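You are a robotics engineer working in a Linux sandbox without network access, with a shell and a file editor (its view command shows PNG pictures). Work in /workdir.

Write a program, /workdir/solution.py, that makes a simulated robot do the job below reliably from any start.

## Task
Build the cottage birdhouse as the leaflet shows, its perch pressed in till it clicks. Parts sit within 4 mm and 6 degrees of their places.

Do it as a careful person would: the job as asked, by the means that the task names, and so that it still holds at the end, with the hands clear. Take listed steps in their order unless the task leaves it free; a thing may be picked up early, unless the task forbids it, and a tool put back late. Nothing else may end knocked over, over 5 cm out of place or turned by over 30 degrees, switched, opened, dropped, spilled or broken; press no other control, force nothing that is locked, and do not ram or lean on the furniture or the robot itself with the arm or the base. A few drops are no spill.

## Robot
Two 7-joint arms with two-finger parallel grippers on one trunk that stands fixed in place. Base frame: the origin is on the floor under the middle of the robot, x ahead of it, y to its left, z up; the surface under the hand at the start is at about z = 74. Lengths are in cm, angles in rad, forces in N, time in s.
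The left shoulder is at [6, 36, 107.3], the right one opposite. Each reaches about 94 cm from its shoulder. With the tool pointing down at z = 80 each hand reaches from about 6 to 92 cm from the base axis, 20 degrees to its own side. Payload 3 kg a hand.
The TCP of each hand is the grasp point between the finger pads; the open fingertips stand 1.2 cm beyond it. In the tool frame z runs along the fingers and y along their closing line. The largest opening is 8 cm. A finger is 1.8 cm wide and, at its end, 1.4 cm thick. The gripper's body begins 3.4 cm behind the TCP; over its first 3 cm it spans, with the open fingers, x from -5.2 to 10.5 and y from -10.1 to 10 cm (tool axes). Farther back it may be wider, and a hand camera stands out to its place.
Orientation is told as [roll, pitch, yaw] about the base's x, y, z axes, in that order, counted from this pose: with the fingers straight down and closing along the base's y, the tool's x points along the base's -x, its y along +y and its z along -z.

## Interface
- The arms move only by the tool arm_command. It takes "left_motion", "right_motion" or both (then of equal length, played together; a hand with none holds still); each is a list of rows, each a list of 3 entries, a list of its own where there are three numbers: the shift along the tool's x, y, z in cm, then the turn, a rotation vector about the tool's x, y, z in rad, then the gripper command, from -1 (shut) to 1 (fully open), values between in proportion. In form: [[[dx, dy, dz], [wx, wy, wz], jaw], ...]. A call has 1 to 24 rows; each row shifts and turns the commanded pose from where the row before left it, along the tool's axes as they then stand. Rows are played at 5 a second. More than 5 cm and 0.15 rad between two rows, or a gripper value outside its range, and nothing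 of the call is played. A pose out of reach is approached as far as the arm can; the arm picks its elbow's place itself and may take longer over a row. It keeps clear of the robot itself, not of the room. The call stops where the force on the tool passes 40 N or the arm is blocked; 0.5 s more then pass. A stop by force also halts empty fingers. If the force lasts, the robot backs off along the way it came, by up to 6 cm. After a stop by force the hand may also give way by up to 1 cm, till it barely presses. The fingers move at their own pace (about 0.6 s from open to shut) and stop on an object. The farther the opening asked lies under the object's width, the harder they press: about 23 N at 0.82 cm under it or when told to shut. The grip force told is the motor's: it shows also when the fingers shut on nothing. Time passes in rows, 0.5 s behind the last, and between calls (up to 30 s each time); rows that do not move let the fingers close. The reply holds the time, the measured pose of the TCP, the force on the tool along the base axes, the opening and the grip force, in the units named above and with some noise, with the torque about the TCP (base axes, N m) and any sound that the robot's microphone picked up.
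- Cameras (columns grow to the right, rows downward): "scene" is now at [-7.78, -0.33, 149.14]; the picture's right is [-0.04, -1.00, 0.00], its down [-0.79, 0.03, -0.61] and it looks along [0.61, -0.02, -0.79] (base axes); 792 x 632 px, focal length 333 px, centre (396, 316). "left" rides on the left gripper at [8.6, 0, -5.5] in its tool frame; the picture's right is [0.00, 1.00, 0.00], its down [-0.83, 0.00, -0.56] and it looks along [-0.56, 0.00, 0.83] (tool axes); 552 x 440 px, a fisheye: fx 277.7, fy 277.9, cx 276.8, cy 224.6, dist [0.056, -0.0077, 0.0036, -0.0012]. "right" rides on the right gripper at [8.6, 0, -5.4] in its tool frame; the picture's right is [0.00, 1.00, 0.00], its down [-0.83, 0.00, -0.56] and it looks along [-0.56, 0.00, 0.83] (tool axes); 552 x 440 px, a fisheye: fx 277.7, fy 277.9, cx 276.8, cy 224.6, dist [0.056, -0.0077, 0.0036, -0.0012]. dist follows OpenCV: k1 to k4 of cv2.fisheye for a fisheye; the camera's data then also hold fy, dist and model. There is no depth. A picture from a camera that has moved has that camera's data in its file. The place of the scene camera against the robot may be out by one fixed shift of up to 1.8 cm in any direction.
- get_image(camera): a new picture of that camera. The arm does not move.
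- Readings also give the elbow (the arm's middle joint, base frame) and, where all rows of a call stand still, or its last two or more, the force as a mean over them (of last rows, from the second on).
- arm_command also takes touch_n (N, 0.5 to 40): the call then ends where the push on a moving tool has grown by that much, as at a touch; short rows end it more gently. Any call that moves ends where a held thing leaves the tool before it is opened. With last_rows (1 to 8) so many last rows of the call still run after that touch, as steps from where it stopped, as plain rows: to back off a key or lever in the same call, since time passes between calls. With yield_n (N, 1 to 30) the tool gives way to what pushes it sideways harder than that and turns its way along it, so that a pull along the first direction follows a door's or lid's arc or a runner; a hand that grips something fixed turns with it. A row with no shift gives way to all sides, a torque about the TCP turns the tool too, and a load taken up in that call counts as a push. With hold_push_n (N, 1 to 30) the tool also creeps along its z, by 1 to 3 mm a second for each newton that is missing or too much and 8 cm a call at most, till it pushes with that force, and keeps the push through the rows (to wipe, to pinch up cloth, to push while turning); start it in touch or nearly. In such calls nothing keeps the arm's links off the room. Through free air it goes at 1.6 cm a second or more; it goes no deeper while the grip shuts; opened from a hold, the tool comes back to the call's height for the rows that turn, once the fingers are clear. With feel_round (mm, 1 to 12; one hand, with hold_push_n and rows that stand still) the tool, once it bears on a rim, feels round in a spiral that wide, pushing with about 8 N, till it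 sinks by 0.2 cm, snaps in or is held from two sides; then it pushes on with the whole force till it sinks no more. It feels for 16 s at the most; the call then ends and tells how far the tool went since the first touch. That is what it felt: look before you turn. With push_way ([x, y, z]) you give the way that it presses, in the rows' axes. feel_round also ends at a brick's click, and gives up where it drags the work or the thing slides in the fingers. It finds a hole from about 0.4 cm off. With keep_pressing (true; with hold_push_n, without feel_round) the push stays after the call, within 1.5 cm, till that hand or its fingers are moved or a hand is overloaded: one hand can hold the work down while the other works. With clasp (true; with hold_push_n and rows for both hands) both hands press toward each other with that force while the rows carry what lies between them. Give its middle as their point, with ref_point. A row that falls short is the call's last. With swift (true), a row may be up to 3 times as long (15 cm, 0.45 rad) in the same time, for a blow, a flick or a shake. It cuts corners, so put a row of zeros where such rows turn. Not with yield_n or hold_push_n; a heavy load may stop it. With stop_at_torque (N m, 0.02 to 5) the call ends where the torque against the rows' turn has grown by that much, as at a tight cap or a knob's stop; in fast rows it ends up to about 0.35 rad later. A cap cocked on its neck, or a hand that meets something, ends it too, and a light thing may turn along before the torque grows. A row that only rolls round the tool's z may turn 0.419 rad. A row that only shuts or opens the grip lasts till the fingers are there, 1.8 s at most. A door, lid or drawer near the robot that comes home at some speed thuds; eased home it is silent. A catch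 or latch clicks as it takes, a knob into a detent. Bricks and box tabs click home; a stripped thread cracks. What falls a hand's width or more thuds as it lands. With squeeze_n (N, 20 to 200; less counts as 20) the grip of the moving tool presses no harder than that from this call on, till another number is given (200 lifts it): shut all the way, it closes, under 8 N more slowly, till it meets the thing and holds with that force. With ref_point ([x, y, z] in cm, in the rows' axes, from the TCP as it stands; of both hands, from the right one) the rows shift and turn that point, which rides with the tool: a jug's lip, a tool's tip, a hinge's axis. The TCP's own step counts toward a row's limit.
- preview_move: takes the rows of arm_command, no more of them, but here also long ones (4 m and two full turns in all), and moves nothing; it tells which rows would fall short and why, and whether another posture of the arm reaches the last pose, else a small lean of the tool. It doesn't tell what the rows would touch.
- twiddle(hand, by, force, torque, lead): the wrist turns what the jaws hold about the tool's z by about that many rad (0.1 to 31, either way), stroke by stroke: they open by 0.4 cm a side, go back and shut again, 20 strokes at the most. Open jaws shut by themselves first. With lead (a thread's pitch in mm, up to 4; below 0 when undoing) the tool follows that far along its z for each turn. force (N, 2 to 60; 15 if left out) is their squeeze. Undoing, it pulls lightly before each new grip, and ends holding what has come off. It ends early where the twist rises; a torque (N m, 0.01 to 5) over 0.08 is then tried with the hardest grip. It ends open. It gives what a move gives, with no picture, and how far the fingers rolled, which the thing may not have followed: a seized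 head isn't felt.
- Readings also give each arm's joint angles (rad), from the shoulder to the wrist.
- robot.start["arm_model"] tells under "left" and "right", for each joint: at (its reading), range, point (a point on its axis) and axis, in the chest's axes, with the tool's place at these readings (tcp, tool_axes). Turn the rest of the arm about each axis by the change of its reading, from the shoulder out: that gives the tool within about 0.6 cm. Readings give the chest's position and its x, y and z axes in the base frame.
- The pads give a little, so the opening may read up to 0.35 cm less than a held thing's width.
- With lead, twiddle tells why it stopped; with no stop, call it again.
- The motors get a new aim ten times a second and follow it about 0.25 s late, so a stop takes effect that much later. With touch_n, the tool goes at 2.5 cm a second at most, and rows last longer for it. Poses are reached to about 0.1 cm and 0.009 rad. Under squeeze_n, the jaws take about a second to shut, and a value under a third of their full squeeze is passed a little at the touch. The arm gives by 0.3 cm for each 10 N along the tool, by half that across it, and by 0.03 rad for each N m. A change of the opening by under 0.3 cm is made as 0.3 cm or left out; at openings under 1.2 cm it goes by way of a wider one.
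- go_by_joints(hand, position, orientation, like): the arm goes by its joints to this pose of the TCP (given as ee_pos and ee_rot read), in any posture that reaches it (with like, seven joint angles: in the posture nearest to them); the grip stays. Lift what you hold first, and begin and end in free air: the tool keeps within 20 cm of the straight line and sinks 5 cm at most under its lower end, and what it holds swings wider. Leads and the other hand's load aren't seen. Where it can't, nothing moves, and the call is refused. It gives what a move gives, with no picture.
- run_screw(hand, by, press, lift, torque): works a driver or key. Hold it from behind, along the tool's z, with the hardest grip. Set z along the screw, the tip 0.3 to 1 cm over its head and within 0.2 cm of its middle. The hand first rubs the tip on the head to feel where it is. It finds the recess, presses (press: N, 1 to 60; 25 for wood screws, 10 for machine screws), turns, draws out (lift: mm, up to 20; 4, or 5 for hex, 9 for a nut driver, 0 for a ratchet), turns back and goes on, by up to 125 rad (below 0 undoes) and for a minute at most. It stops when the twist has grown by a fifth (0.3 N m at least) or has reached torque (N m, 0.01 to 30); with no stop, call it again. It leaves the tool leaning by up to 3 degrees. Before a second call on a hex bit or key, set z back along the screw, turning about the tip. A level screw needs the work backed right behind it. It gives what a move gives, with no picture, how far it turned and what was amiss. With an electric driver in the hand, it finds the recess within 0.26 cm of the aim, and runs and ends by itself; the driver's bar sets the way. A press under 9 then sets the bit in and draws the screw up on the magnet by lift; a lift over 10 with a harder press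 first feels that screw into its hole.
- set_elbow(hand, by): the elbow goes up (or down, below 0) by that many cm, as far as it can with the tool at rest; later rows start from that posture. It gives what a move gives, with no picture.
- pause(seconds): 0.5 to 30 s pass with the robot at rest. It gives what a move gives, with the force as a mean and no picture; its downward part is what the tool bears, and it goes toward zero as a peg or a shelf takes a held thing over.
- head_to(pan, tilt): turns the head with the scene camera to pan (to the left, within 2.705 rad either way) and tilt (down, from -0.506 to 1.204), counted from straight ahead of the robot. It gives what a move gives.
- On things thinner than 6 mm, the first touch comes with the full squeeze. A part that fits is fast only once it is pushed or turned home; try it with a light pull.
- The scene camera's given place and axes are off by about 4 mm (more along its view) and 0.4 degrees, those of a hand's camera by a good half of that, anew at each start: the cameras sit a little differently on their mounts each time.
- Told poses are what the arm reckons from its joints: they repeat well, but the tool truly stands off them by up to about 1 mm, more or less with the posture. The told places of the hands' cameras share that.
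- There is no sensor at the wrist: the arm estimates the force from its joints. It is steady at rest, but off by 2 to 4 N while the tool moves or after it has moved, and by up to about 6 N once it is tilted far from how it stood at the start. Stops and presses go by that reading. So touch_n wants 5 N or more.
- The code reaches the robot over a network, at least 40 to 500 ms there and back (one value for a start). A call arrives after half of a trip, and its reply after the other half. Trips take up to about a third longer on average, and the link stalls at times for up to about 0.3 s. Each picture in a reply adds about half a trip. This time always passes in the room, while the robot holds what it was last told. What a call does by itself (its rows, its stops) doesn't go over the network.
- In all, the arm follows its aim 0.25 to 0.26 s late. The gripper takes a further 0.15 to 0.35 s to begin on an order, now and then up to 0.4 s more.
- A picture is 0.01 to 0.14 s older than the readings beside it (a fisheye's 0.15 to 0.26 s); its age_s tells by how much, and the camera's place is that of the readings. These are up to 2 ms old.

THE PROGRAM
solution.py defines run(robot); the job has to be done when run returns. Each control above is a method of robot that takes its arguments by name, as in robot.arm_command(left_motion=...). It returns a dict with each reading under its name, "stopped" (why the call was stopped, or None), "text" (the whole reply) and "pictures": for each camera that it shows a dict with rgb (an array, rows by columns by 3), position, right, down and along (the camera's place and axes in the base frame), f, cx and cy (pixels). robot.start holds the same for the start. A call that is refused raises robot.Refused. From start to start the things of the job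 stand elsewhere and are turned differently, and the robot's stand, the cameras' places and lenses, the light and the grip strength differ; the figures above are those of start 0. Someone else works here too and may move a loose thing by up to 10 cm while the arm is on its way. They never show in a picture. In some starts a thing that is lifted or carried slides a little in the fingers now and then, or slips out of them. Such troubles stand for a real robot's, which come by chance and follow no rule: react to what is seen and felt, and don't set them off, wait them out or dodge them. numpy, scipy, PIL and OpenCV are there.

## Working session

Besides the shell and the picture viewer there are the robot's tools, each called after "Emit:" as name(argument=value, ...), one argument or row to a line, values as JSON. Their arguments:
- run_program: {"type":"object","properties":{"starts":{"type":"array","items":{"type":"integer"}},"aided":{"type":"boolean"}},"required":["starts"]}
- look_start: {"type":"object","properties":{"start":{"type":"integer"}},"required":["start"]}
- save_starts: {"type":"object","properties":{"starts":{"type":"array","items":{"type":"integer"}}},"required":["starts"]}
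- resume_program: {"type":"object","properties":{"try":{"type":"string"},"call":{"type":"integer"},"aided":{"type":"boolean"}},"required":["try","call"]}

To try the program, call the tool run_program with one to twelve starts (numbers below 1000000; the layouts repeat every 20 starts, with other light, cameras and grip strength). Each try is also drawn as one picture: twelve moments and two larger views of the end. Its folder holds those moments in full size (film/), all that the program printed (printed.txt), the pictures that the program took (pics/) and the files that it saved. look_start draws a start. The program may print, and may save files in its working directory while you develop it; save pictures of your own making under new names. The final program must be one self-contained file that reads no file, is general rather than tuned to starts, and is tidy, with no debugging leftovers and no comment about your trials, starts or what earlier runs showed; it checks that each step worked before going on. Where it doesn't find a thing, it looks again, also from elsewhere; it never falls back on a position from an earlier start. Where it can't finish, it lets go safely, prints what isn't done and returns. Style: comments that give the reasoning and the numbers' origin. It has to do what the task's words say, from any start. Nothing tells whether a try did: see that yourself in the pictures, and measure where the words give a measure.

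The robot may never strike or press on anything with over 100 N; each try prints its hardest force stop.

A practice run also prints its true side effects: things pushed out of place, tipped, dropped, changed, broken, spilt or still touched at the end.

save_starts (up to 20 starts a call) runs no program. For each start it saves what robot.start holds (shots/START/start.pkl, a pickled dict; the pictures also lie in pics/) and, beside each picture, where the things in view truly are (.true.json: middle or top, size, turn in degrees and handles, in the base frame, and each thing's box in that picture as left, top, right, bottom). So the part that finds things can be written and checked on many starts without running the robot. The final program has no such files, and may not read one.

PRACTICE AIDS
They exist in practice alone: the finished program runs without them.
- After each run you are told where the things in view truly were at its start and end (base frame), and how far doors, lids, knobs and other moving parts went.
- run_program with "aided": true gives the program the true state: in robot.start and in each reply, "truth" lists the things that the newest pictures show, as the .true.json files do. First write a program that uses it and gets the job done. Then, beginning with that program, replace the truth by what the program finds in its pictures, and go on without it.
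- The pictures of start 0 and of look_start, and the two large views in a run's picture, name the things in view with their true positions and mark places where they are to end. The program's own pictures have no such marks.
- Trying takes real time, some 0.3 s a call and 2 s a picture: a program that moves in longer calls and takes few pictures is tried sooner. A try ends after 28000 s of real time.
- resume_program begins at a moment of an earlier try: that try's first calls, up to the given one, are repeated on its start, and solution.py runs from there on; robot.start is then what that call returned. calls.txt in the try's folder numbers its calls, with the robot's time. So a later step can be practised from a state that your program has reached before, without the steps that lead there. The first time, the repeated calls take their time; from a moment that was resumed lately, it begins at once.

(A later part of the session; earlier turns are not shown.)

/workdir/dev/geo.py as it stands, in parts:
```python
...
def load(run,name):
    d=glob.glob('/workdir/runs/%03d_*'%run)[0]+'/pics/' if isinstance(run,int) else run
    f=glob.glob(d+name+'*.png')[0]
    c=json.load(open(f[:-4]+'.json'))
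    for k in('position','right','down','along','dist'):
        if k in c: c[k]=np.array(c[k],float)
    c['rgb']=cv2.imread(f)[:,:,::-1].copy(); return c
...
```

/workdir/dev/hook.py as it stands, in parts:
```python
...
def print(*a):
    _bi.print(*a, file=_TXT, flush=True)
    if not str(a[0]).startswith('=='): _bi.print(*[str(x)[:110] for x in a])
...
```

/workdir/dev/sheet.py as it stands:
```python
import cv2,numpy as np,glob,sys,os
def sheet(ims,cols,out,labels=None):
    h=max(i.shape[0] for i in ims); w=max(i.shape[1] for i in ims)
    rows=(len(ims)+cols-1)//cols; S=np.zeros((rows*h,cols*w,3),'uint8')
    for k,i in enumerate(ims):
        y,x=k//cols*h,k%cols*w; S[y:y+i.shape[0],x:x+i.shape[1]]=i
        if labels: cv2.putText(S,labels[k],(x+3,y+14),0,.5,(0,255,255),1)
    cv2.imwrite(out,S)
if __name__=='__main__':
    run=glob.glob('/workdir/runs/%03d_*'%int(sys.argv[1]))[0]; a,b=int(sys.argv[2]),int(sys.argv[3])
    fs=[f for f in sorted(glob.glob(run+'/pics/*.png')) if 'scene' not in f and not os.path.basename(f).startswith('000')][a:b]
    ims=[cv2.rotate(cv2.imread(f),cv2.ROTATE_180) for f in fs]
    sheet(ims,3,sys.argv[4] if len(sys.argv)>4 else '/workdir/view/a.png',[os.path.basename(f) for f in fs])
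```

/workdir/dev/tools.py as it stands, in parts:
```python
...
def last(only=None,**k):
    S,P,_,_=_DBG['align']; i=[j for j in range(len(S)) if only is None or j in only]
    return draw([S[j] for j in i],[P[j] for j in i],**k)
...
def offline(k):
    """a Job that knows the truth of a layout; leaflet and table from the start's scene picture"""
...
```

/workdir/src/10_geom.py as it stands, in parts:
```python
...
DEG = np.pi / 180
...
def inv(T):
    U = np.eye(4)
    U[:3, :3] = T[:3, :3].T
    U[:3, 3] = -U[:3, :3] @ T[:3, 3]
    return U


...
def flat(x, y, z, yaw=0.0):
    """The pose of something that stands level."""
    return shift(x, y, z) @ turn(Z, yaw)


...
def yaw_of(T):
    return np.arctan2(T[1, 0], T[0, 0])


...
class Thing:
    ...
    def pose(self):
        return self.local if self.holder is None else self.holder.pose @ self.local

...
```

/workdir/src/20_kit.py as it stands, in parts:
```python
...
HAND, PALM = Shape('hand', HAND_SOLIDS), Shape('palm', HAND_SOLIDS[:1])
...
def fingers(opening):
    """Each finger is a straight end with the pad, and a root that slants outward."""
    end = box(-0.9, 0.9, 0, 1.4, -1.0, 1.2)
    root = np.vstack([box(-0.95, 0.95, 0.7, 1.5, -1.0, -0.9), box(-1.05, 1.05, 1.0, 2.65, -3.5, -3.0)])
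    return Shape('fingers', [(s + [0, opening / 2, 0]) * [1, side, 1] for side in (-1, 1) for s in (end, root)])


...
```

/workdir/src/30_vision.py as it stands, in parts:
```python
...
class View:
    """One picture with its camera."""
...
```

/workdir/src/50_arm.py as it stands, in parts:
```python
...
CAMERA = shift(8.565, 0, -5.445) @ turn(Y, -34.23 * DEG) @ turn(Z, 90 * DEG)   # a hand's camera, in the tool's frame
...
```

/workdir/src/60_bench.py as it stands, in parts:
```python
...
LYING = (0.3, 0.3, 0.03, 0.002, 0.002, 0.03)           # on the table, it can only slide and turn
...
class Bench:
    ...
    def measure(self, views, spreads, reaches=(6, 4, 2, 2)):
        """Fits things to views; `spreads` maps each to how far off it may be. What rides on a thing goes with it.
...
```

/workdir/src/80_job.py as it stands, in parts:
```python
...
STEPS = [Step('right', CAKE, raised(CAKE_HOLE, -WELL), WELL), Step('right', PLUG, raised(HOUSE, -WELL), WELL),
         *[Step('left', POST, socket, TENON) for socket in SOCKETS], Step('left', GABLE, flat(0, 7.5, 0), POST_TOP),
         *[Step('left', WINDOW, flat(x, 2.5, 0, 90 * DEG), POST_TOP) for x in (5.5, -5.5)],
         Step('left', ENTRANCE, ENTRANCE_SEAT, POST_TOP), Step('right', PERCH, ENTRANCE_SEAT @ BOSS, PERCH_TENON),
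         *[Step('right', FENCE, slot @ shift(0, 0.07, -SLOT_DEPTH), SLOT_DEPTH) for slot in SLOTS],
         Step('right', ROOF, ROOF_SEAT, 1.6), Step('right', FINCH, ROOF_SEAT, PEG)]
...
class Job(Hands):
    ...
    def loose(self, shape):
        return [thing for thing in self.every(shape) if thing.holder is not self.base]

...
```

```bash
cd /workdir; cat src/30_vision.py src/40_find.py; cat dev/t8.py dev/dry.sh dev/ed.py
```

```text
# ------------------------------------------------------------------------------------------------------- pictures

class View:
    """One picture with its camera."""

    def __init__(self, picture):
        self.rgb = picture['rgb'].astype(np.float32)
        self.light = (self.rgb / self.rgb.mean()) ** 2.2           # only in linear light does blur leave edges in place
        self.focal = np.array([picture['f'], picture.get('fy', picture['f'])])
        self.centre = np.array([picture['cx'], picture['cy']]) - 0.5   # told from the first pixel's corner
        self.dist = picture['dist'] if picture.get('model') == 'fisheye' else None
        self.pose = frame(picture['position'], [picture[k] for k in ('right', 'down', 'along')])
        self.screens = []                    # (shape, pose) of what rides with the camera and blocks its view
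        self.arm = self.tool = self.search = None
        self.channels = {}

    def pixels(self, points):
        """Where points, given in the camera's frame, fall in the picture."""
        xy, z = points[..., :2], points[..., 2:]
        if self.dist is None:
            return self.centre + self.focal * xy / np.maximum(z, 1e-3)
        r = np.linalg.norm(xy, axis=-1, keepdims=True) + 1e-9
        angle = np.minimum(np.arctan2(r, z), 1.5)
        return self.centre + self.focal * xy / r * angle * np.polyval([*self.dist[::-1], 1.0], angle ** 2)

    def project(self, points):
        return self.pixels(carry(inv(self.pose), points))

    def sight(self, uv):
        """The direction, in the room, in which a pixel looks."""
        xy = (uv - self.centre) / self.focal
        if self.dist is not None:
            r = angle = np.linalg.norm(xy) + 1e-9
            for _ in range(5):
                angle = r / np.polyval([*self.dist[::-1], 1.0], angle ** 2)
            xy = xy / r * np.tan(min(angle, 1.5))
        return self.pose[:3, :3] @ unit(np.array([*xy, 1.0]))

    def shows(self, uv):
        """Which pixels lie in the picture? A fisheye's corners are black beyond 1.07 rad from its axis."""
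        size, margin = np.array(self.rgb.shape[1::-1]), 3
        inside = ((uv >= margin) & (uv < size - 1 - margin)).all(axis=-1)
        if self.dist is not None:
            inside &= np.linalg.norm((uv - self.centre) / self.focal, axis=-1) < 1.1
        return inside

    def channel(self, name):
        if name not in self.channels:
            mixes = {'R': (1, 0, 0), 'G': (0, 1, 0), 'white': (0, 0, 1), 'blue': (-1, 0, 1), 'yellow': (0.5, 0.5, -0.4),
                     'red': (0.6, -1.2, 0), 'warm': (1, -1, 0), 'unblue': (0, 0, -1), 'grey': (0.3, 0.4, 0.3),
                     'dark': (-0.15, -0.2, -0.15)}
            self.channels[name] = self.light @ np.array(mixes[name], np.float32)
        return self.channels[name]


def sample(image, uv):
    """The image's values at a two-dimensional array of pixel places."""
    uv = uv.astype(np.float32)
    return cv2.remap(image, uv[..., 0], uv[..., 1], cv2.INTER_CUBIC, borderMode=cv2.BORDER_REPLICATE)


class Sighting:
    """The edge points of a shape that a view should show, and where the picture has edges near them."""

    def __init__(self, view, shape, in_camera, screens, creases):
        eye = inv(in_camera)[:3, 3]
        sight = eye - shape.points
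        sight /= np.linalg.norm(sight, axis=1, keepdims=True)
        facing1, facing2 = (sight * shape.face1).sum(axis=1), (sight * shape.face2).sum(axis=1)
        is_mark = shape.mark != 0
        outline = (facing1 > 0) != (facing2 > 0)
        crease = (np.minimum(facing1, facing2) > 0.15) & ((shape.face1 * shape.face2).sum(axis=1) < 0.7)
        use = np.where(is_mark, facing1 > 0.2, outline | (crease & creases))
        use &= np.abs((sight * shape.tangent).sum(axis=1)) < 0.97
        uv = view.pixels(carry(in_camera, shape.points))
        use &= view.shows(uv) & (carry(in_camera, shape.points)[:, 2] > 1)
        k = np.flatnonzero(use)
        k = k[~shape.hides(eye, shape.points[k] + 0.03 * sight[k], -0.005)]
        for other, pose in screens:
            to_other = inv(pose) @ view.pose @ in_camera
            k = k[~other.hides(carry(to_other, eye), carry(to_other, shape.points[k]), 0.2)]
        self.view, self.points, self.tones = view, shape.points[k], shape.tones[k]
        self.k = k  #dbg
        ahead = view.pixels(carry(in_camera, self.points + 0.01 * shape.tangent[k])) - uv[k]
        ahead /= np.linalg.norm(ahead, axis=1, keepdims=True)
        outward = np.where(is_mark[k, None], shape.face2[k], shape.face1[k] + shape.face2[k])
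        outward = view.pixels(carry(in_camera, self.points + 0.01 * outward)) - uv[k]
        self.normal = ahead[:, ::-1] * [1, -1]
        self.normal *= np.where((self.normal * outward).sum(axis=1) < 0, -1, 1)[:, None]
        self.sign = np.where(is_mark, shape.mark, outline)[k]      # 0: either side may be the brighter
        self.uv = uv[k]
        # Misses are counted in pixels, but the models are good to 0.4 mm only, which close by is more than one.
        self.grain = np.maximum(0.04 * view.focal[0] / np.linalg.norm(self.points - eye, axis=1), 1.0)[:, None]

    def search(self, reach):
        """Takes for each point the best edge within `reach` pixels across it: strong, near and the right way round."""
        if not len(self.points):
            self.found, self.weight, self.seen = np.zeros(0, bool), np.zeros(0), self.uv
            return
        t = np.arange(-reach - 1.5, reach + 1.51, 0.5)
        line = self.uv[:, None] + t[:, None] * (self.grain * self.normal)[:, None]
        beside = self.normal[:, None, ::-1] * [1, -1]
        drop = np.zeros((len(line), len(t) - 4))
        for tones in np.unique(self.tones):
            for signed in (True, False):
                k = np.flatnonzero((self.tones == tones) & ((self.sign != 0) == signed))
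                for tone in (tones.split() if signed else ['G']) if len(k) else ():
                    image = self.view.channel(tone)
                    profile = np.mean([sample(image, line[k] + s * beside[k]) for s in (-1, 0, 1)], axis=0)
                    change = profile[:, :-4] - profile[:, 4:]
                    drop[k] = np.maximum(drop[k], change * self.sign[k, None] if signed else np.abs(change))
        # A step is judged as the eye and the grain see it, against the brightness round it.
        drop /= 2.2 * np.maximum(sample(self.view.channel('grey'), line).mean(axis=1, keepdims=True), 0.05) ** 0.55
        t, left, middle, right = t[3:-3], drop[:, :-2], drop[:, 1:-1], drop[:, 2:]
        merit = np.minimum(middle, 0.25) * np.exp(-0.5 * (t / reach) ** 2) * ((middle >= left) & (middle > right))
        rows, best = np.arange(len(merit)), merit.argmax(axis=1)
        left, middle, right = left[rows, best], middle[rows, best], right[rows, best]
        offset = t[best] + 0.25 * (right - left) / np.maximum(2 * middle - left - right, 1e-6)
        self.found = merit[rows, best] > 0.025                     # the grain makes steps of about 0.02
        self.weight = self.found * np.clip(middle / 0.15, 0, 1) * np.where(self.sign == 0, 0.5, 1.0)
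        self.seen = self.uv + np.where(self.found, offset, 0.0)[:, None] * self.grain * self.normal

    def misses(self, in_camera):
        return ((self.view.pixels(carry(in_camera, self.points)) - self.seen) * self.normal / self.grain).sum(axis=1)

    def support(self, misses):
        """The share of the edges that the picture bears out to a pixel. A long thing can slide along itself and still
        match most of its points, so each direction counts about alike, however few points it has."""
        weight = 1 / (((self.normal @ self.normal.T) ** 8).sum(axis=1) + 15)
        return np.sum(weight * self.found * (np.abs(misses) < 1.0)) / max(weight.sum(), 1e-9) * min(len(weight) / 20, 1)


def align(subjects, place, spread, reaches):
    """Moves models till their edges lie on the pictures' edges.

    `subjects` lists (view, shape, screens); place(x) gives each shape's pose in its camera for the unknowns x, whose
    likely sizes are `spread`. In each round the edges are sought within the next of the `reaches`, in pixels; creases
    count only in the finest. Returns x and, for each subject, the share of its edges that the picture bears out.
    """
    # Blur and glare make a thing look a little larger or smaller than it is. That is one more unknown for each.
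    n, spread = len(spread), np.r_[spread, [0.4] * len(subjects)]
    x = np.zeros(len(spread))
    for reach in reaches:
        sightings = [Sighting(view, shape, T, screens, reach <= 2)
                     for (view, shape, screens), T in zip(subjects, place(x[:n]))]
        if sum(len(s.points) for s in sightings) < 8:
            return x[:n], np.zeros(len(subjects))
        for s in sightings:
            s.search(reach)
        weight = np.concatenate([s.weight for s in sightings])

        def misses(x):
            return np.concatenate([s.misses(T) + grown * s.sign for s, T, grown in zip(sightings, place(x[:n]), x[n:])])

        miss, start = misses(x), x.copy()
        J = np.column_stack([(misses(x + 1e-4 * e) - miss) / 1e-4 for e in np.eye(len(x))])
        for scale in (0.6, 0.4, 0.25, 0.2, 0.2):
            w = weight / (1 + ((miss + J @ (x - start)) / (scale * reach)) ** 2) ** 2
            # Neighbouring points share their errors, so each counts as if it were good to a whole pixel only.
            x = np.linalg.solve(J.T @ (w[:, None] * J) + np.diag(spread ** -2.0), J.T @ (w * (J @ start - miss)))
    _DBG['align'] = sightings, place(x[:n]), J, w; _DBG['x'] = x  #dbg
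    split = np.split(misses(x), np.cumsum([len(s.points) for s in sightings]))
    return x[:n], np.array([s.support(miss) for s, miss in zip(sightings, split)])


# -------------------------------------------------------------------------------------------------- finding things

# Each colour as ranges of log(red / green), log(blue / green) and log(green), all counted from the table's brown. That
# takes out the light's and the camera's cast. The ranges lie round what the parts show, with room for shade.
COLOURS = {'table': ((-0.16, 0.16), (-0.2, 0.2), (-1.0, 0.7)), 'green': ((-1.3, -0.65), (-0.45, 0.25), (-0.4, 3)),
           'blue': ((-1.4, -0.65), (0.42, 1.4), (-0.4, 3)), 'white': ((-0.66, -0.18), (0.06, 0.8), (0.2, 3)),
           'red': ((0.6, 2.0), (0.1, 1.3), (-2, 1)), 'yellow': ((-0.45, 0.25), (-2.5, -0.65), (-0.3, 3)),
           'seed': ((-0.5, -0.18), (-0.45, 0.17), (0.95, 3)), 'wood': ((-0.13, 0.25), (-0.65, -0.12), (0.2, 1.4)),
           'cork': ((-0.1, 0.33), (-0.85, -0.16), (-1.5, 1.3)),
           'rack': ((-0.08, 0.3), (-0.7, -0.17), (-0.7, 1.4)), 'peat': ((-0.32, -0.03), (0.09, 0.45), (-1.3, -0.15))}


def likeness(logs, colour):
    """For each pixel, from 0 to 1, how well it agrees with a colour."""
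    low, high = np.array(COLOURS[colour], np.float32).T
    return np.clip(0.5 + np.minimum(logs - low, high - logs) / np.float32([0.1, 0.12, 0.3]), 0, 1).min(axis=-1)


class Search:
    """Seeks things in one view by their colours and silhouettes."""

    def __init__(self, view, table=None):
        self.view, self.bounds, self.maps = view, table, {}
        light = cv2.GaussianBlur(view.light, (0, 0), 0.8) + 0.01
        logs = np.log(light / light[..., 1:2])[..., [0, 2, 1]]
        logs[..., 2] = np.log(light[..., 1])
        # The table's brown is the commonest one straight ahead; then its slow changes over the picture are followed.
        uv = view.project(np.mgrid[40:90, -50:50, TABLE:TABLE + 1].reshape(3, -1).T)
        ahead = logs[tuple(uv[view.shows(uv)].astype(int).T[::-1])]
        brown = ahead[(ahead[:, 0] > 0.3) & (ahead[:, 0] < 1.3) & (ahead[:, 1] < -0.3)]
        logs -= np.median(brown, axis=0) if len(brown) else 0
        self.bare = likeness(logs, 'table')
        drift = cv2.blur(logs * self.bare[..., None], (61, 61)) / (cv2.blur(self.bare, (61, 61))[..., None] + 0.02)
        self.logs = logs - drift
        self.open = np.ones(logs.shape[:2], np.uint8)              # the pixels that nothing else accounts for
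        if table is not None:
            rim = carry(shift(*table.mean(axis=0), TABLE), np.column_stack([
                rectangle(*(np.array(TABLE_SIZE) + 3)), np.zeros(4)]))
            rim = np.vstack([along(a, b, 2.0) for a, b in zip(rim, np.roll(rim, -1, axis=0))])
            self.open = cv2.fillPoly(self.open * 0, [view.project(rim).astype(np.int32)], 1)
        self.field = self.open

    def reopen(self, known, anywhere):
        """Leaves the table to the search, or the whole picture, but for what the hand and the known things hide.
        These are given as (shape, pose)."""
        self.open = self.field | anywhere
        for shape, pose in self.view.screens + known:
            self.cover(shape, pose)

    def like(self, colour):
        if colour not in self.maps:
            self.maps[colour] = likeness(self.logs, colour)
        return self.maps[colour]

    def table(self):
        """The table's nearest right and farthest left corner: where a rectangle of its size is most like it."""
        grid = np.stack(np.meshgrid(np.arange(10, 125.0), np.arange(-90, 90.0), [TABLE], indexing='ij'), axis=-1)[:, :, 0]
        like = sample(self.bare, self.view.project(grid)) - 0.3
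        fits = cv2.matchTemplate(like, np.ones(TABLE_SIZE, np.float32), cv2.TM_CCORR)
        corner = grid[np.unravel_index(fits.argmax(), fits.shape)][:2]
        return np.array([corner, corner + TABLE_SIZE])

    def paint(self, image, outlines, value, origin=(0, 0)):
        for uv in outlines:
            cv2.fillConvexPoly(image, cv2.convexHull(np.int32(16 * (uv - origin))), value, cv2.LINE_8, 4)

    def cover(self, shape, pose):
        """Takes a known thing out of the search. Its edges are drawn piece by piece, as a fisheye bends them."""
        free = np.ones_like(self.open)
        for solid in shape.solids:
            points = solid.corners[solid.hull.simplices]
            points = np.concatenate([points, (points + np.roll(points, 1, axis=1)) / 2], axis=1)
            self.paint(free, self.view.project(carry(pose, points)), 0)
        self.open &= cv2.erode(free, np.ones((5, 5), np.uint8))

    def overlap(self, shape, pose):
        """From 0 to 1, how well each of the shape's colours fills its silhouette and keeps within it. A second colour
        lies on top of the first, so it counts as far as the shape is seen from above."""
        above = np.clip((unit(carry(inv(pose), self.view.pose[:3, 3]) - shape.middle)[2] - 0.1) / 0.3, 0, 1)
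        patches = shape.patches if above else shape.patches[:1]
        outlines = [[self.view.project(carry(pose, s)) for s in solids] for _, solids in patches]
        uv = np.vstack([uv for patch in outlines for uv in patch])
        band = int(np.clip(0.15 * np.ptp(uv, axis=0).max(), 3, 8))
        low = np.maximum(uv.min(axis=0) - band, 0).astype(int)
        high = np.minimum(uv.max(axis=0) + band + 1, self.open.shape[::-1]).astype(int)
        if (high - low < 2 * band).any():
            return 0.0
        window = np.s_[low[1]:high[1], low[0]:high[0]]
        labels, shares, weights = np.zeros_like(self.open[window]), [], np.array([1, above][:len(patches)])
        for k, patch in enumerate(outlines):
            self.paint(labels, patch, k + 1, low)
        for k, (colour, _) in enumerate(patches):
            inside, like = np.uint8(labels == k + 1), self.like(colour)[window] * self.open[window]
            near = cv2.dilate(inside, np.ones((2 * band + 1, 2 * band + 1), np.uint8))
            area = (inside * (0.4 + 0.6 * self.open[window])).sum()            # what is hidden counts a little against
            shares.append(2 * (like * inside).sum() / (area + (like * near).sum() + 1))
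        return np.prod(np.power(shares, weights / weights.sum()))

    def seeds(self, shape, rest):
        """Places to start from, under the thickest clusters of each of the shape's colours: (place, pose about it)."""
        size = 0.4 * shape.radius * self.view.focal[0] / (1.2 * (self.view.pose[2, 3] - TABLE))
        for colour, solids in shape.patches:
            middle = carry(rest, np.vstack(solids).mean(axis=0))
            dense = cv2.GaussianBlur(self.like(colour) * self.open, (0, 0), np.clip(size, 1.5, 20))
            rows, columns = np.nonzero((dense == cv2.dilate(dense, np.ones((7, 7)))) & (dense > 0.03))
            for k in np.argsort(-dense[rows, columns])[:4]:
                sight = self.view.sight(np.array([columns[k], rows[k]]))
                if sight[2] < -0.2:
                    point = self.view.pose[:3, 3] + sight * (middle[2] - self.view.pose[2, 3]) / sight[2]
                    yield point, shift(*-middle) @ rest

    def sharpen(self, shape, pose):
        """Fits the edges of a shape that lies on the table, and of what stands in it. Returns support and pose."""
        parts, middle = [(shape, np.eye(4))] + shape.stock, carry(pose, shape.middle)

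        def moved(x):
            return about(middle, flat(x[0], x[1], 0, x[2])) @ pose

        subjects = [(self.view, part, self.view.screens + [(other, pose @ U) for other, U in parts if U is not T])
                    for part, T in parts]
        x, support = align(subjects, lambda x: [inv(self.view.pose) @ moved(x) @ T for _, T in parts],
                           [0.5, 0.5, 0.1], (4, 3, 2))
        return support.mean(), moved(x)


def agreement(shape, searches, place, rest):
    """How well the shape's silhouettes agree with all the views, from 0 to 1."""
    if shape is LEAFLET and np.abs(wrap(yaw_of(place) - shape.yaws)).min() > 10 * DEG:
        return 0.0
    if searches[0].bounds is not None and not within(carry(place @ rest, shape.corners)[:, :2], searches[0].bounds, -3):
        return 0.0
    return np.sqrt(np.mean([search.overlap(shape, place @ rest) ** 2 for search in searches]))


def climb(shape, searches, place, rest, freedoms):
    """Moves `place` along and about some of its six axes to where the agreement peaks: (agreement, place, rest)."""
    best, axes = agreement(shape, searches, place, rest), np.diag([1.0] * 3 + [1 / shape.radius] * 3)[list(freedoms)]
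    # The longest stride is about the pitch of a rack, where the agreement has false peaks.
    for stride in np.array([0.45, 0.16, 0.08, 0.04, 0.45, 0.08, 0.04, 0.02]) * max(shape.radius, 4):
        for _ in range(6):
            better, moved = max(((agreement(shape, searches, place @ step(d), rest), place @ step(d))
                                 for d in stride * np.vstack([axes, -axes])), key=lambda m: m[0])
            if better <= best:
                break
            best, place = better, moved
    return best, place, rest


def candidates(shape, searches, rests, count):
    """Where the shape may lie in one of these ways, the likeliest first: (agreement, place, pose about that place)."""
    starts = []
    for point, rest in (seed for search in searches for rest in rests for seed in search.seeds(shape, rest)):
        tries = [flat(*point, yaw) for yaw in (shape.yaws if abs(rest[2, 2]) > 0.99 else np.arange(0, 360, 15) * DEG)]
        starts += sorted(((agreement(shape, searches, place, rest), place, rest) for place in tries),
                         key=lambda t: -t[0])[:3]
    return sorted((climb(shape, searches, place, rest, (0, 1, 5))
                   for best, place, rest in sorted(starts, key=lambda t: -t[0])[:count] if best), key=lambda t: -t[0])


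def find(shape, searches):
    """The pose in which the shape, lying as it was laid out, best matches all the views; None if it matches none well."""
    for _, place, rest in candidates(shape, searches, shape.rests, 10)[:1]:
        search = max(searches, key=lambda s: s.overlap(shape, place @ rest))
        overlap = search.overlap(shape, place @ rest)
        if overlap < 0.45 or shape is LEAFLET:
            return place @ rest if overlap >= 0.45 else None
        # Some silhouettes hardly change with a quarter or half turn, as the base's and the perch's. The edges decide.
        tries = [place @ T @ rest for T in QUARTER_TURNS if search.overlap(shape, place @ T @ rest) > 0.8 * overlap]
        return max((search.sharpen(shape, T) for T in tries), key=lambda t: t[0])[1]
    return None


def find_fallen(shape, searches):
    """Poses in which a shape may have come to rest after a fall: for each of its sides the best at which it lies on
    the table, the best on the base or a rack, and the one that it reaches from there if it is free to lean."""
    found = [best for rest in shape.rests + shape.falls for height in (0, BLOCK)
             for best in candidates(shape, searches, [raised(rest, height)], 3)[:1]]
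    found = sorted(found, key=lambda t: -t[0])[:5]
    found += [climb(shape, searches, place, rest, range(6)) for _, place, rest in found]
    return [place @ rest for best, place, rest in found if best > 0.75 * max(f[0] for f in found)]
# offline dry run of planning and travel on the true layouts
exec(open('/workdir/dev/tools.py').read())
import io,contextlib
def dbg(*a):
    if a[0]=='detour': print('detour',end=' ')
OffRobot.Refused=KeyError
def invented(k):
    """a layout made of the table-relative places of the real ones, each thing from another"""
    rng=np.random.default_rng(k); js=invented.js=getattr(invented,'js',None) or [offline(i) for i in range(20)]
    j=offline(int(rng.integers(20))); tops=[t for t in j.things if t.holder is None]
    while True:
        done=[]
        for t in sorted(tops,key=lambda t:(t.shape is not LEAFLET,-t.shape.radius)):
            for _ in range(200 if t.shape is not LEAFLET else 0):
                o=js[rng.integers(20)]; T=shift(*(j.table[0]-o.table[0]))@o.every(t.shape)[0].pose
                free=t.shape in (BASE,ROOF,FINCH)
                t.local=about(carry(T,t.shape.middle),flat(*rng.normal(0,2,2),0,rng.uniform(-3.2,3.2) if free else rng.normal(0,.1)))@T
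                if within(carry(t.pose,t.shape.corners)[:,:2],j.table,1.5) and all(gap(t.shape,t.pose,u.shape,u.pose,3)>=2.5 for u in done): break
            else:
                if t.shape is not LEAFLET: break
            done.append(t)
        else: return j
def fine(path):
    n=1+int(max(np.divide(extent(*path),(2,.1)))); return [blend(*path,k/n) for k in range(1,n+1)]
def rig(j):
    for a in j.arms:
        def go(T,speed=4,slack=.5,a=a,**k):
            tr=a.chain.follow(a.joints,fine([a.aim,T]))
            if tr is None: raise Trouble('kinematics')
            a.aim=T; a.reply[a.side+'_joint angles']=tr[-1]; a.reply[a.side+'_ee_pos']=T[:3,3]; a.reply[a.side+'_ee_rot']=Rotation.from_matrix(T[:3,:3]@DOWN[:3,:3]).as_euler('xyz')
            j.least=min(j.least,min(a.chain.slack(q) for q in tr))
        def grip(o,a=a): a.reply[a.side+'_grip_width']=o or j.w
        def home(k,a=a,go=go):
            if apart(a.aim,a.lookout)[0]>1: print('jump',end=' ')
            a.aim=a.lookout; a.reply[a.side+'_joint angles']=a.homes[k]; go(a.lookout,a=a)
        a.go=a.glide=a.settle=go; a.grip=grip; a.go_home=home; a.calibrated=True; go(a.lookout)
        a.feel=lambda way,l,s,f,go=go,a=a:(go(shift(*(way*(l-.05)))@a.aim),0)[1]
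        a.feel_round=lambda *s,a=a:setattr(a,'clicks',a.clicks+1)
    plan=j.plan
    def p(*a,**k):
        r=plan(*a,**k)
        if r: j.w=r.grasp.width; j.g=r
        return r
    j.plan=p
    def reloc(arm,t):
        if t.shape is FINCH and t.holder is None and abs(t.pose[2,1])<.5 and t.origin is not None: t.local=flat(*t.pose[:2,3],0,1.)@FINCH.rests[0]
        return True
    j.relocate=reloc; j.sight=lambda *a,**k:None; j.line_up=lambda *a,**k:None; j.enter_boss=lambda arm,wall,out:arm.go(wall.pose@BOSS@inv(arm.load.local))
    def in_seat(arm,thing,seat): thing.holder,thing.local,thing.seat=j.base,seat,seat; j.used=arm.side; return True
    j.check_seat=in_seat
    cs=j.choose_site
    def c():
        t=time.time(); s,b=cs(); print('site',s[:2,3].round(),round(yaw_of(s)/DEG),[x.name[-5:] for x in b],'%.0fs'%(time.time()-t),end=' '); return s,b
    j.choose_site=c
def dry(k,j=None):
    j=j or (offline(k) if k<20 else invented(k)); j.least=9; rig(j); print(k,end=': ')
    for (name,act),task in zip(j.steps()[1:],[None]+STEPS+[None]):
        j.least=9
        with contextlib.redirect_stdout(io.StringIO()) as out: ok=j.attempt(name,act,4)
        print(out.getvalue().replace('\n',';')[:130],end='')
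        if not ok: print('FAIL',name,DBG.get('why'),end=''); break
        if task and j.used!=task.side: print(f'[{name}: {j.used}]',end=' ')
        if j.least<.03: print(f'({name} slack {j.least:.2f})',end=' ')
    print(flush=True); return j
if __name__=='__main__':
    for k in map(int,sys.argv[1:]): dry(k)
cd /workdir; A=${1:-0}; python3 dev/t8.py $(seq $A $((A+9))) > /tmp/a.txt 2>&1 & python3 dev/t8.py $(seq $((A+10)) $((A+19))) > /tmp/b.txt 2>&1; wait; cat /tmp/a.txt /tmp/b.txt | sed 's/picket //g; s/corner //g; s/there is //g; s/ wall//g; s/site //' | cut -c1-220
def sub(f,a,b,n=1):
    f='/workdir/src/'+[x for x in __import__('os').listdir('/workdir/src') if x.startswith(f)][0]
    s=open(f).read(); assert s.count(a)>=1,(f,a); open(f,'w').write(s.replace(a,b,n))
def cut(f,a,z,b):
    """replace from the start of a up to (not including) z"""
    f='/workdir/src/'+[x for x in __import__('os').listdir('/workdir/src') if x.startswith(f)][0]
    s=open(f).read(); i=s.index(a); j=len(s) if z is None else s.index(z,i); open(f,'w').write(s[:i]+b+s[j:])
```

```bash
cd /workdir; cat > /tmp/s1.py <<'E'
import glob,re,collections,numpy as np
S=collections.defaultdict(list); L=collections.defaultdict(list); low=[]
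for f in sorted(glob.glob('/workdir/runs/03[0-9]_start*/log.txt')):
    step=None; lines=open(f).read().split('\n')
    for i,l in enumerate(lines):
        if l.startswith('=='): step=re.sub(r' \d$','',l[3:].split(' call')[0])
        m=re.match(r'   \. fit (\d+) \| ([a-z ]+) ([\d.]+) [^|]*\| base ([\d.]+)',l)
        if m and m[2]!='base':
            S[step].append(float(m[4]))
            if float(m[4])<.7: low.append((f[14:26],step,m[1],m[4]))
        m=re.match(r'   \. left ([-\d.]+) (.*)',l)
        if m: L[step].append(float(m[1]))
for k,v in S.items(): print(k,len(v),np.percentile(v,[0,1,5,25,50]).round(2))
for k,v in L.items(): v=np.array(v); w=v[v<.55]; print(k,len(v),len(w),np.percentile(w,[0,1,5,25,50,75,95,100]).round(2))
print(len(low),low[:40])
E
python3 /tmp/s1.py; sed -n '/== perch/,/== roof/p' runs/037_start327/log.txt | cut -c1-200 | head -60
```

```text
seed cake 78 [0.99 0.99 1.   1.   1.  ]
nest plug 80 [0.99 0.99 1.   1.   1.  ]
corner post 406 [0.87 1.   1.   1.   1.  ]
gable wall 79 [0.98 0.98 0.98 0.99 0.99]
window wall 157 [0.93 0.94 0.99 0.99 1.  ]
entrance wall 87 [1. 1. 1. 1. 1.]
perch 93 [0.99 0.99 1.   1.   1.  ]
picket fence 247 [0.63 0.67 0.78 0.9  0.96]
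roof 76 [0.99 0.99 1.   1.   1.  ]
finch 173 [0. 0. 0. 0. 0.]
seed cake 39 39 [-0.06 -0.05 -0.03  0.    0.02  0.05  0.11  0.13]
nest plug 41 39 [-0.1  -0.09 -0.08 -0.02 -0.01  0.02  0.07  0.11]
corner post 196 154 [-0.28 -0.21 -0.19 -0.14 -0.1  -0.06 -0.01  0.08]
gable wall 38 38 [-0.17 -0.16 -0.12 -0.05 -0.02  0.02  0.06  0.1 ]
window wall 76 76 [-0.19 -0.16 -0.13 -0.07  0.    0.04  0.13  0.23]
entrance wall 43 38 [-0.13 -0.12 -0.08 -0.04 -0.01  0.06  0.13  0.2 ]
picket fence 139 74 [-0.29 -0.2  -0.11 -0.06 -0.    0.03  0.07  0.15]
roof 36 36 [-0.2  -0.18 -0.14 -0.04  0.    0.03  0.06  0.1 ]
finch 84 35 [-0.18 -0.17 -0.13 -0.04 -0.02  0.02  0.04  0.07]
177 [('030_start201', 'finch', '97', '0.00'), ('030_start201', 'finch', '98', '0.00'), ('030_start204', 'finch', '92', '0.00'), ('030_start204', 'finch', '93', '0.00'), ('030_start213', 'finch', '143', '0.00'), ('030_start213', 'finch', '144', '0.00'), ('030_start215', 'finch', '88', '0.00'), ('030_start215', 'finch', '89', '0.00'), ('030_start217', 'finch', '88', '0.00'), ('030_start217', 'finch', '89', '0.00'), ('030_start219', 'finch', '88', '0.00'), ('030_start219', 'finch', '89', '0.00'), ('030_start219', 'finch', '90', '0.00'), ('030_start219', 'finch', '91', '0.00'), ('030_start219', 'finch', '92', '0.00'), ('030_start220', 'finch', '94', '0.00'), ('030_start220', 'finch', '95', '0.00'), ('030_start220', 'finch', '96', '0.00'), ('030_start220', 'finch', '97', '0.00'), ('030_start222', 'finch', '79', '0.00'), ('030_start222', 'finch', '80', '0.00'), ('030_start223', 'finch', '96', '0.00'), ('030_start223', 'finch', '97', '0.00'), ('030_start223', 'finch', '98', '0.00'), ('030_start223', 'finch', '99', '0.00'), ('030_start223', 'finch', '100', '0.00'), ('030_start223', 'finch', '101', '0.00'), ('030_start223', 'finch',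 '102', '0.00'), ('030_start223', 'finch', '103', '0.00'), ('030_start223', 'finch', '104', '0.00'), ('030_start223', 'finch', '105', '0.00'), ('030_start223', 'finch', '106', '0.00'), ('030_start223', 'finch', '107', '0.00'), ('030_start223', 'finch', '108', '0.00'), ('030_start223', 'finch', '109', '0.00'), ('030_start223', 'finch', '110', '0.00'), ('030_start223', 'finch', '111', '0.00'), ('030_start223', 'finch', '112', '0.00'), ('030_start223', 'finch', '113', '0.00'), ('030_start223', 'finch', '114', '0.00')]
== perch call 643 clock 1389.9 1324.7 cpu 121
   . why left True [np.float64(3.5)] [] [-0.  -0.   1.  74.6]
   . why right True [np.float64(3.6)] [np.float64(1.6)] [-0.  -0.   1.  74.6]
   . plan perch right 5.2 0 [ 69.664 -39.597  75.6  ] -45 180
   . locate 91 perch 1.0 0.9 [2.81 2.43 2.43 2.4  2.81 2.81 2.81 2.44 2.43 2.42 2.81 2.81] True
   . width perch 1.14 [-0.5  2.5  2.7] 44.4
   . fit 92 | base 1.00 0.03 -0.03 0.00 r 1 0 -4
   . fit 92 | perch 0.89 0.01 -0.00 0.01 r 0 0 0 | base 1.00 -0.00 0.02 -0.00 r 0 0 0 | entrance wall 0.92 0.02 0.01 0.00 r 0 0 15
   . fit 93 | base 1.00 -0.02 -0.03 0.01 r 1 0 0
   . fit 93 | perch 0.83 0.01 -0.00 0.00 r 0 0 0 | base 1.00 -0.00 0.01 0.01 r 0 0 0 | entrance wall 0.89 0.02 0.00 0.00 r -1 0 13
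   . line_up [ 0.024 -0.017  0.028] [ 0.002  0.003 -0.004]
   . call 671 arm_command stopped: stopped in row 11 (right hand): the force on the tool changed by as much as was asked; the commanded pose now lies on the row's line, as far along as the tool got | 
   . perch [ 0.011 -0.635  0.087] [-1.   3.3  2.2]
   . fit 95 | base 1.00 -0.00 -0.02 0.02 r 1 0 0
   . fit 95 | perch 0.83 0.01 0.00 0.01 r 0 0 0 | base 1.00 -0.00 0.01 0.01 r 0 0 0 | entrance wall 0.89 0.03 0.06 0.00 r -1 0 1
   . line_up [-0.025  0.073 -0.032] [ 0.002  0.004 -0.015]
   . fit 96 | base 1.00 -0.01 -0.04 0.01 r 1 0 -1
   . fit 96 | perch 0.88 0.01 -0.00 0.00 r 0 0 0 | base 1.00 -0.00 0.02 -0.00 r 0 0 0 | entrance wall 0.91 0.02 0.06 -0.00 r -1 0 1
   . line_up [-0.033  0.029  0.077] [-0.007  0.004  0.002]
   . call 682 arm_command stopped: stopped in row 10 (right hand): the force on the tool changed by as much as was asked; the commanded pose now lies on the row's line, as far along as the tool got | 
   . perch [-0.015 -0.645 -0.121] [-3.4  2.2  0.6]
   . fit 98 | base 1.00 0.01 -0.02 0.02 r 0 0 0
   . fit 98 | perch 0.83 0.01 -0.00 0.00 r 0 0 0 | base 1.00 -0.00 0.00 0.01 r 0 0 0 | entrance wall 0.89 -0.00 0.06 0.00 r -1 0 0
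   . line_up [-0.009  0.032  0.195] [ 0.001 -0.004 -0.008]
   . fit 99 | base 1.00 0.00 0.01 0.01 r 0 1 0
   . fit 99 | perch 0.81 0.00 -0.00 0.00 r 0 0 0 | base 1.00 -0.01 -0.00 0.00 r 0 0 0 | entrance wall 0.89 -0.01 0.05 -0.00 r -1 0 0
   . line_up [ 0.042 -0.004 -0.031] [ 0.001 -0.004 -0.007]
   . call 692 arm_command stopped: stopped in row 11 (right hand): the force on the tool changed by as much as was asked; the commanded pose now lies on the row's line, as far along as the tool got | 
   . perch [-0.383  0.276  0.429] [-7.2  2.   0.4]
   . press [49.45 -0.55 83.71] [-9.7  0.   0.4] [5.6, -1.6, 0.6] 1.1
   . call 697 arm_command stopped: None | ['heard: snap']
   . press [49.58 -0.57 83.69] [-12.9  -1.2   2.3] [5.8, -1.4, 0.6] 1.1
   . fit 101 | base 1.00 0.05 0.07 0.00 r -2 0 2
   . fit 101 | base 1.00 0.01 -0.01 0.00 r 0 0 -1 | window wall 0.60 -0.01 0.00 -0.00 r 0 0 -1 | gable wall 0.00 0.00 0.00 0.00 r 0 0 0 | corner post 0.00 0.00 0.00 0.00 r 0 0 0 | corner post 0.00 0.0
   . locate 101 perch 0.99 0.04 [1.16] True
== picket fence 1 call 707 clock 1521.9 1523.2 cpu 125
   . plan picket fence right 9.6 4 [ 47.193 -25.407  79.4  ] -165 -1
   . joints [-0.01  0.3  -0.09  0.02  0.16 -0.25 -0.06] 3.22
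   . fit 102 | rack of the fences 0.60 0.16 0.05 -0.05 r 1 0 2
   . fit 102 | rack of the fences 0.20 0.15 0.04 -0.03 r 1 0 0
   . fit 102 | rack of the fences 0.60 -0.02 0.05 -0.05 r 1 0 2
   . fit 102 | rack of the fences 0.20 -0.02 0.04 -0.03 r 1 0 0
   . fit 102 | rack of the fences 1.00 0.07 0.01 -0.04 r 0 0 -2 | picket fence 0.86 -0.01 -0.04 0.00 r 18 0 0 | picket fence 0.85 -0.00 -0.05 -0.00 r 10 0 0
   . locate 102 picket fence 0.86 0.72 [2.33 1.47 2.33 1.47] True
   . width picket fence 5.93 [-1.2  2.8  2.6] 43.9
   . fit 103 | picket fence 0.75 -0.16 -0.00 -0.05 r 2 -4 1 | base 1.00 -0.00 -0.00 0.01 r 0 0 0
   . fit 104 | picket fence 0.78 -0.15 -0.00 -0.04 r 2 -4 1 | base 0.93 0.00 0.00 0.01 r 0 0 0
   . line_up [-0.022  0.011  0.013] [-0.003 -0.003  0.004]
   . call 734 arm_command stopped: stopped in row 19 (right hand): the force on the tool changed by as much as was asked; the commanded pose now lies on the row's line, as far along as the tool got | 
   . left -0.01 [0.1 2.7 4.3]
   . rel [-0.003  0.035 -0.023]
   . fit 105 | base 0.97 -0.03 -0.02 0.02 r 0 0 0
   . fit 105 | base 0.97 0.00 0.00 0.00 r 0 0 0 | window wall 0.29 0.00 0.00 0.00 r 0 0 11 | window wall 0.00 0.00 0.00 0.00 r 0 0 0 | entrance wall 0.15 0.00 0.00 0.00 r 0 0 0 | gable wall 0.10 0.00 
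   . locate 105 picket fence 0.89 0.84 [1.61] True
== picket fence 2 call 738 clock 1525.9 1597.5 cpu 130
The birdhouse is built.
```

```bash
cd /workdir; cat dev/geo.py | head -30; ls runs/035_start327/pics | grep png | sed -n '75,130p' | tr '\n' ' '; sed -n '505,640p' runs/035_start327/calls.txt | cut -c1-170 | awk 'NR%1==0' | head -150; cat runs/035_start327/printed.txt
```

```text
import numpy as np, cv2, json, glob, os
from scipy.spatial.transform import Rotation as Rot
def load(run,name):
    d=glob.glob('/workdir/runs/%03d_*'%run)[0]+'/pics/' if isinstance(run,int) else run
    f=glob.glob(d+name+'*.png')[0]
    c=json.load(open(f[:-4]+'.json'))
    for k in('position','right','down','along','dist'):
        if k in c: c[k]=np.array(c[k],float)
    c['rgb']=cv2.imread(f)[:,:,::-1].copy(); return c
def proj(c,P):
    P=np.asarray(P,float)-c['position']
    x,y,z=P@c['right'],P@c['down'],P@c['along']
    if c.get('model')=='fisheye':
        r=np.hypot(x,y)+1e-9; th=np.arctan2(r,z); k=c['dist']; t2=th*th
        s=th*(1+t2*(k[0]+t2*(k[1]+t2*(k[2]+t2*k[3]))))/r
    else: s=1/z
    return np.stack([c['cx']+c['f']*x*s,c['cy']+c.get('fy',c['f'])*y*s],-1)
def Rz(a): return Rot.from_rotvec([0,0,a]).as_matrix()
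def rect(c,o,ex,ey,xr,yr,ppc=40,grid=True,gain=1.):
    xs=np.arange(xr[0],xr[1],1/ppc); ys=np.arange(yr[1],yr[0],-1/ppc)
    X,Y=np.meshgrid(xs,ys); P=np.array(o)+X[...,None]*np.array(ex)+Y[...,None]*np.array(ey)
    uv=proj(c,P).astype('float32')
    im=cv2.remap(c['rgb'][:,:,::-1].copy(),uv[...,0],uv[...,1],cv2.INTER_CUBIC)
    im=np.clip(im*gain,0,255).astype('uint8')
    if grid:
        for x in range(int(np.ceil(xr[0])),int(xr[1])+1):
            u=int(round((x-xr[0])*ppc))
            cv2.putText(im,str(x),(u+1,10),0,.35,(0,255,255),1)
            for y in range(int(np.ceil(yr[0])),int(yr[1])+1):
                v=int(round((yr[1]-y)*ppc)); cv2.drawMarker(im,(u,v),(255,255,0),cv2.MARKER_CROSS,5)
524_right.png 535_right.png 544_right.png 548_right.png 551_right.png 555_right.png 559_right.png 562_right.png 565_right.png 571_right.png 596_right.png 599_right.png 610_right.png 621_right.png 625_right.png 628_right.png 635_right.png 644_right.png 654_right.png 663_left.png 667_left.png 670_left.png 674_left.png 680_right.png 684_right.png 691_right.png 697_right.png 707_right.png 711_right.png 718_right.png 726_left.png 738_left.png 742_left.png 745_left.png 751_left.png 760_left.png 769_left.png 505 1084.8 s get_image
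506 1086.5 s arm_command
507 1089.6 s arm_command
508 1090.9 s pause
509 1091.2 s get_image
510 1093.2 s arm_command
511 1094.4 s pause
512 1094.7 s get_image
513 1096.4 s arm_command
514 1097.7 s pause
515 1097.9 s get_image
516 1099.6 s arm_command
517 1102.5 s arm_command
518 1119.9 s arm_command
519 1121.2 s pause
520 1121.5 s get_image
521 1123.4 s arm_command
522 1125.2 s arm_command
523 1127.0 s arm_command
524 1128.7 s arm_command
525 1130.5 s arm_command
526 1132.3 s arm_command
527 1134.1 s arm_command
528 1135.8 s arm_command
529 1137.6 s arm_command
530 1139.4 s arm_command
531 1141.2 s arm_command
532 1142.9 s arm_command
533 1144.7 s arm_command
534 1146.5 s arm_command
535 1154.0 s arm_command
536 1155.8 s arm_command
537 1157.7 s arm_command
538 1159.7 s arm_command
539 1161.7 s arm_command
540 1164.0 s arm_command
541 1165.8 s arm_command
542 1169.8 s arm_command
543 1170.9 s arm_command
544 1172.4 s pause
545 1172.7 s get_image
546 1176.1 s arm_command
547 1177.4 s pause
548 1177.6 s get_image
549 1180.8 s arm_command
550 1184.8 s arm_command
551 1188.8 s arm_command
552 1193.6 s go_by_joints
553 1195.8 s arm_command
554 1200.3 s arm_command
555 1204.9 s arm_command
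556 1207.9 s arm_command
557 1209.2 s pause
558 1209.5 s get_image
559 1212.3 s arm_command
560 1213.5 s arm_command
561 1216.8 s arm_command
562 1218.8 s arm_command
563 1221.2 s arm_command
564 1223.1 s arm_command
565 1227.3 s arm_command
566 1231.5 s arm_command
567 1232.6 s arm_command
568 1233.9 s pause
569 1234.2 s get_image
570 1237.0 s arm_command
571 1238.2 s arm_command
572 1239.5 s pause
573 1239.7 s get_image
574 1241.6 s arm_command
575 1242.8 s pause
576 1243.1 s get_image
577 1244.9 s arm_command
578 1250.1 s arm_command
579 1251.9 s arm_command
580 1254.0 s arm_command
581 1255.3 s pause
582 1255.6 s get_image
583 1260.5 s arm_command
584 1264.0 s arm_command
585 1265.9 s arm_command
586 1269.8 s go_by_joints
587 1274.2 s go_by_joints
588 1277.0 s arm_command
589 1278.8 s arm_command
590 1280.1 s pause
591 1280.3 s get_image
592 1282.8 s arm_command
593 1284.0 s arm_command
594 1287.3 s arm_command
595 1289.2 s arm_command
596 1291.7 s arm_command
597 1294.0 s arm_command
598 1296.9 s arm_command
599 1298.9 s arm_command
600 1300.2 s pause
601 1300.5 s get_image
602 1304.7 s arm_command
603 1306.5 s arm_command
604 1310.7 s arm_command
605 1313.6 s go_by_joints
606 1317.4 s arm_command
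607 1319.4 s arm_command
608 1320.6 s pause
609 1321.0 s get_image
610 1324.7 s arm_command
611 1325.8 s arm_command
612 1327.1 s pause
613 1327.4 s get_image
614 1332.0 s arm_command
615 1333.2 s pause
616 1333.5 s get_image
617 1335.6 s arm_command
618 1339.4 s arm_command
619 1340.7 s pause
620 1341.0 s get_image
621 1350.1 s arm_command
622 1355.0 s arm_command
623 1359.2 s arm_command
624 1361.2 s arm_command
625 1362.5 s pause
626 1362.8 s get_image
627 1365.8 s arm_command
628 1366.9 s arm_command
629 1368.2 s pause
630 1368.5 s get_image
631 1370.4 s arm_command
632 1375.2 s arm_command
633 1377.0 s arm_command
634 1379.2 s arm_command
635 1380.5 s pause
636 1380.7 s get_image
637 1384.3 s arm_command
638 1388.5 s arm_command
639 1393.1 s arm_command
640 1395.0 s arm_command
base: the jaws missed the finch
picket fence 2: the base is not where it should be
The birdhouse is built.
```

```bash
cd /workdir; cat > /tmp/q1.py <<'E'
exec(open('/workdir/dev/tools.py').read())
D='/workdir/runs/035_start327/pics/'
def mk(n,opening):
    v=View(load(D,n)); v.tool=v.pose@inv(CAMERA); v.screens=[(fingers(opening),v.tool),(PALM,v.tool)]; v.n=n; return v
j=offline(327)
k=0
for task in STEPS[:11]:
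    t=j.loose(task.shape)[0]; t.local=t.seat=task.seat; t.holder=j.base
ims=[]
for n,o in (('555',1.1),('559',1.1),('562',1.1),('565',1.1),('571',1.1),('596',2.1),('599',2.1),('621',5.9),('625',5.9),('635',6.9)):
    v=mk(n,o); out=[]
    for dx in (0,-1,-1.5,-2,-2.5):
        j.base.local=flat(56.7+dx,-0.5,76.2,-90*DEG)
        s,T=j.measure([v],{j.base:LYING},(14,9,5,3,2))[j.base]
        out.append((round(float(s),2),T[:2,3].round(1).tolist(),round(yaw_of(T)/DEG)))
        if dx==0: ims.append(cv2.resize(last(k=1,pad=600),(400,320)))
    print(n,v.tool[:3,3].round(1),*out)
cv2.imwrite('/workdir/view/a.png',np.vstack([np.hstack(ims[:5]),np.hstack(ims[5:])]))
E
python3 /tmp/q1.py
```

```text
555 [47.8 -0.9 83.1] (0.49, [57.2, -0.9], -90) (0.8, [54.9, -0.9], -90) (0.85, [54.9, -0.9], -90) (0.76, [54.9, -0.8], -90) (0.76, [54.9, -0.8], -90)
559 [48.4 -0.8 83.3] (0.5, [57.2, -0.9], -90) (0.87, [54.9, -0.9], -90) (0.97, [54.9, -0.9], -90) (0.83, [54.9, -0.8], -90) (0.0, [54.2, -0.5], -90)
562 [47.8 -0.9 83.3] (0.49, [57.2, -0.9], -90) (0.79, [54.9, -0.8], -90) (0.89, [54.9, -0.8], -90) (0.74, [54.9, -0.8], -90) (0.74, [54.9, -0.8], -90)
565 [47.8 -0.8 83.4] (0.51, [57.1, -0.9], -90) (0.89, [54.8, -0.9], -90) (0.98, [54.8, -0.9], -90) (0.97, [54.8, -0.9], -90) (0.96, [54.8, -0.9], -90)
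571 [48.7 -0.4 83.4] (0.49, [57.3, -0.8], -91) (0.9, [55.0, -0.8], -91) (0.8, [55.1, -0.7], -91) (0.0, [54.7, -0.5], -90) (0.0, [54.2, -0.5], -90)
596 [48.3 -0.5 83.6] (0.95, [56.5, -0.4], -90) (0.77, [56.5, -0.3], -90) (0.47, [55.2, -0.3], -90) (0.61, [54.2, -0.4], -90) (0.59, [54.2, -0.4], -90)
599 [48.3 -0.5 88.6] (0.99, [56.5, -0.4], -90) (0.83, [56.5, -0.4], -90) (0.53, [55.2, -0.4], -90) (0.53, [54.2, -0.4], -90) (0.53, [54.2, -0.4], -90)
621 [47.2 -6.5 84.2] (0.9, [56.7, -0.5], -90) (0.89, [56.7, -0.5], -90) (0.61, [55.1, -0.5], -90) (0.59, [55.1, -0.5], -90) (0.58, [54.3, -0.5], -90)
625 [46.6 -6.5 81.8] (0.59, [56.7, -0.6], -90) (0.57, [56.6, -0.6], -90) (0.44, [54.7, -0.3], -88) (0.47, [54.6, -0.6], -90) (0.5, [54.6, -0.6], -90)
635 [46.  -6.5 85.6] (0.88, [56.7, -0.5], -90) (0.66, [55.7, -0.5], -90) (0.67, [55.1, -0.5], -90) (0.57, [54.6, -0.5], -90) (0.61, [54.3, -0.5], -90)
```

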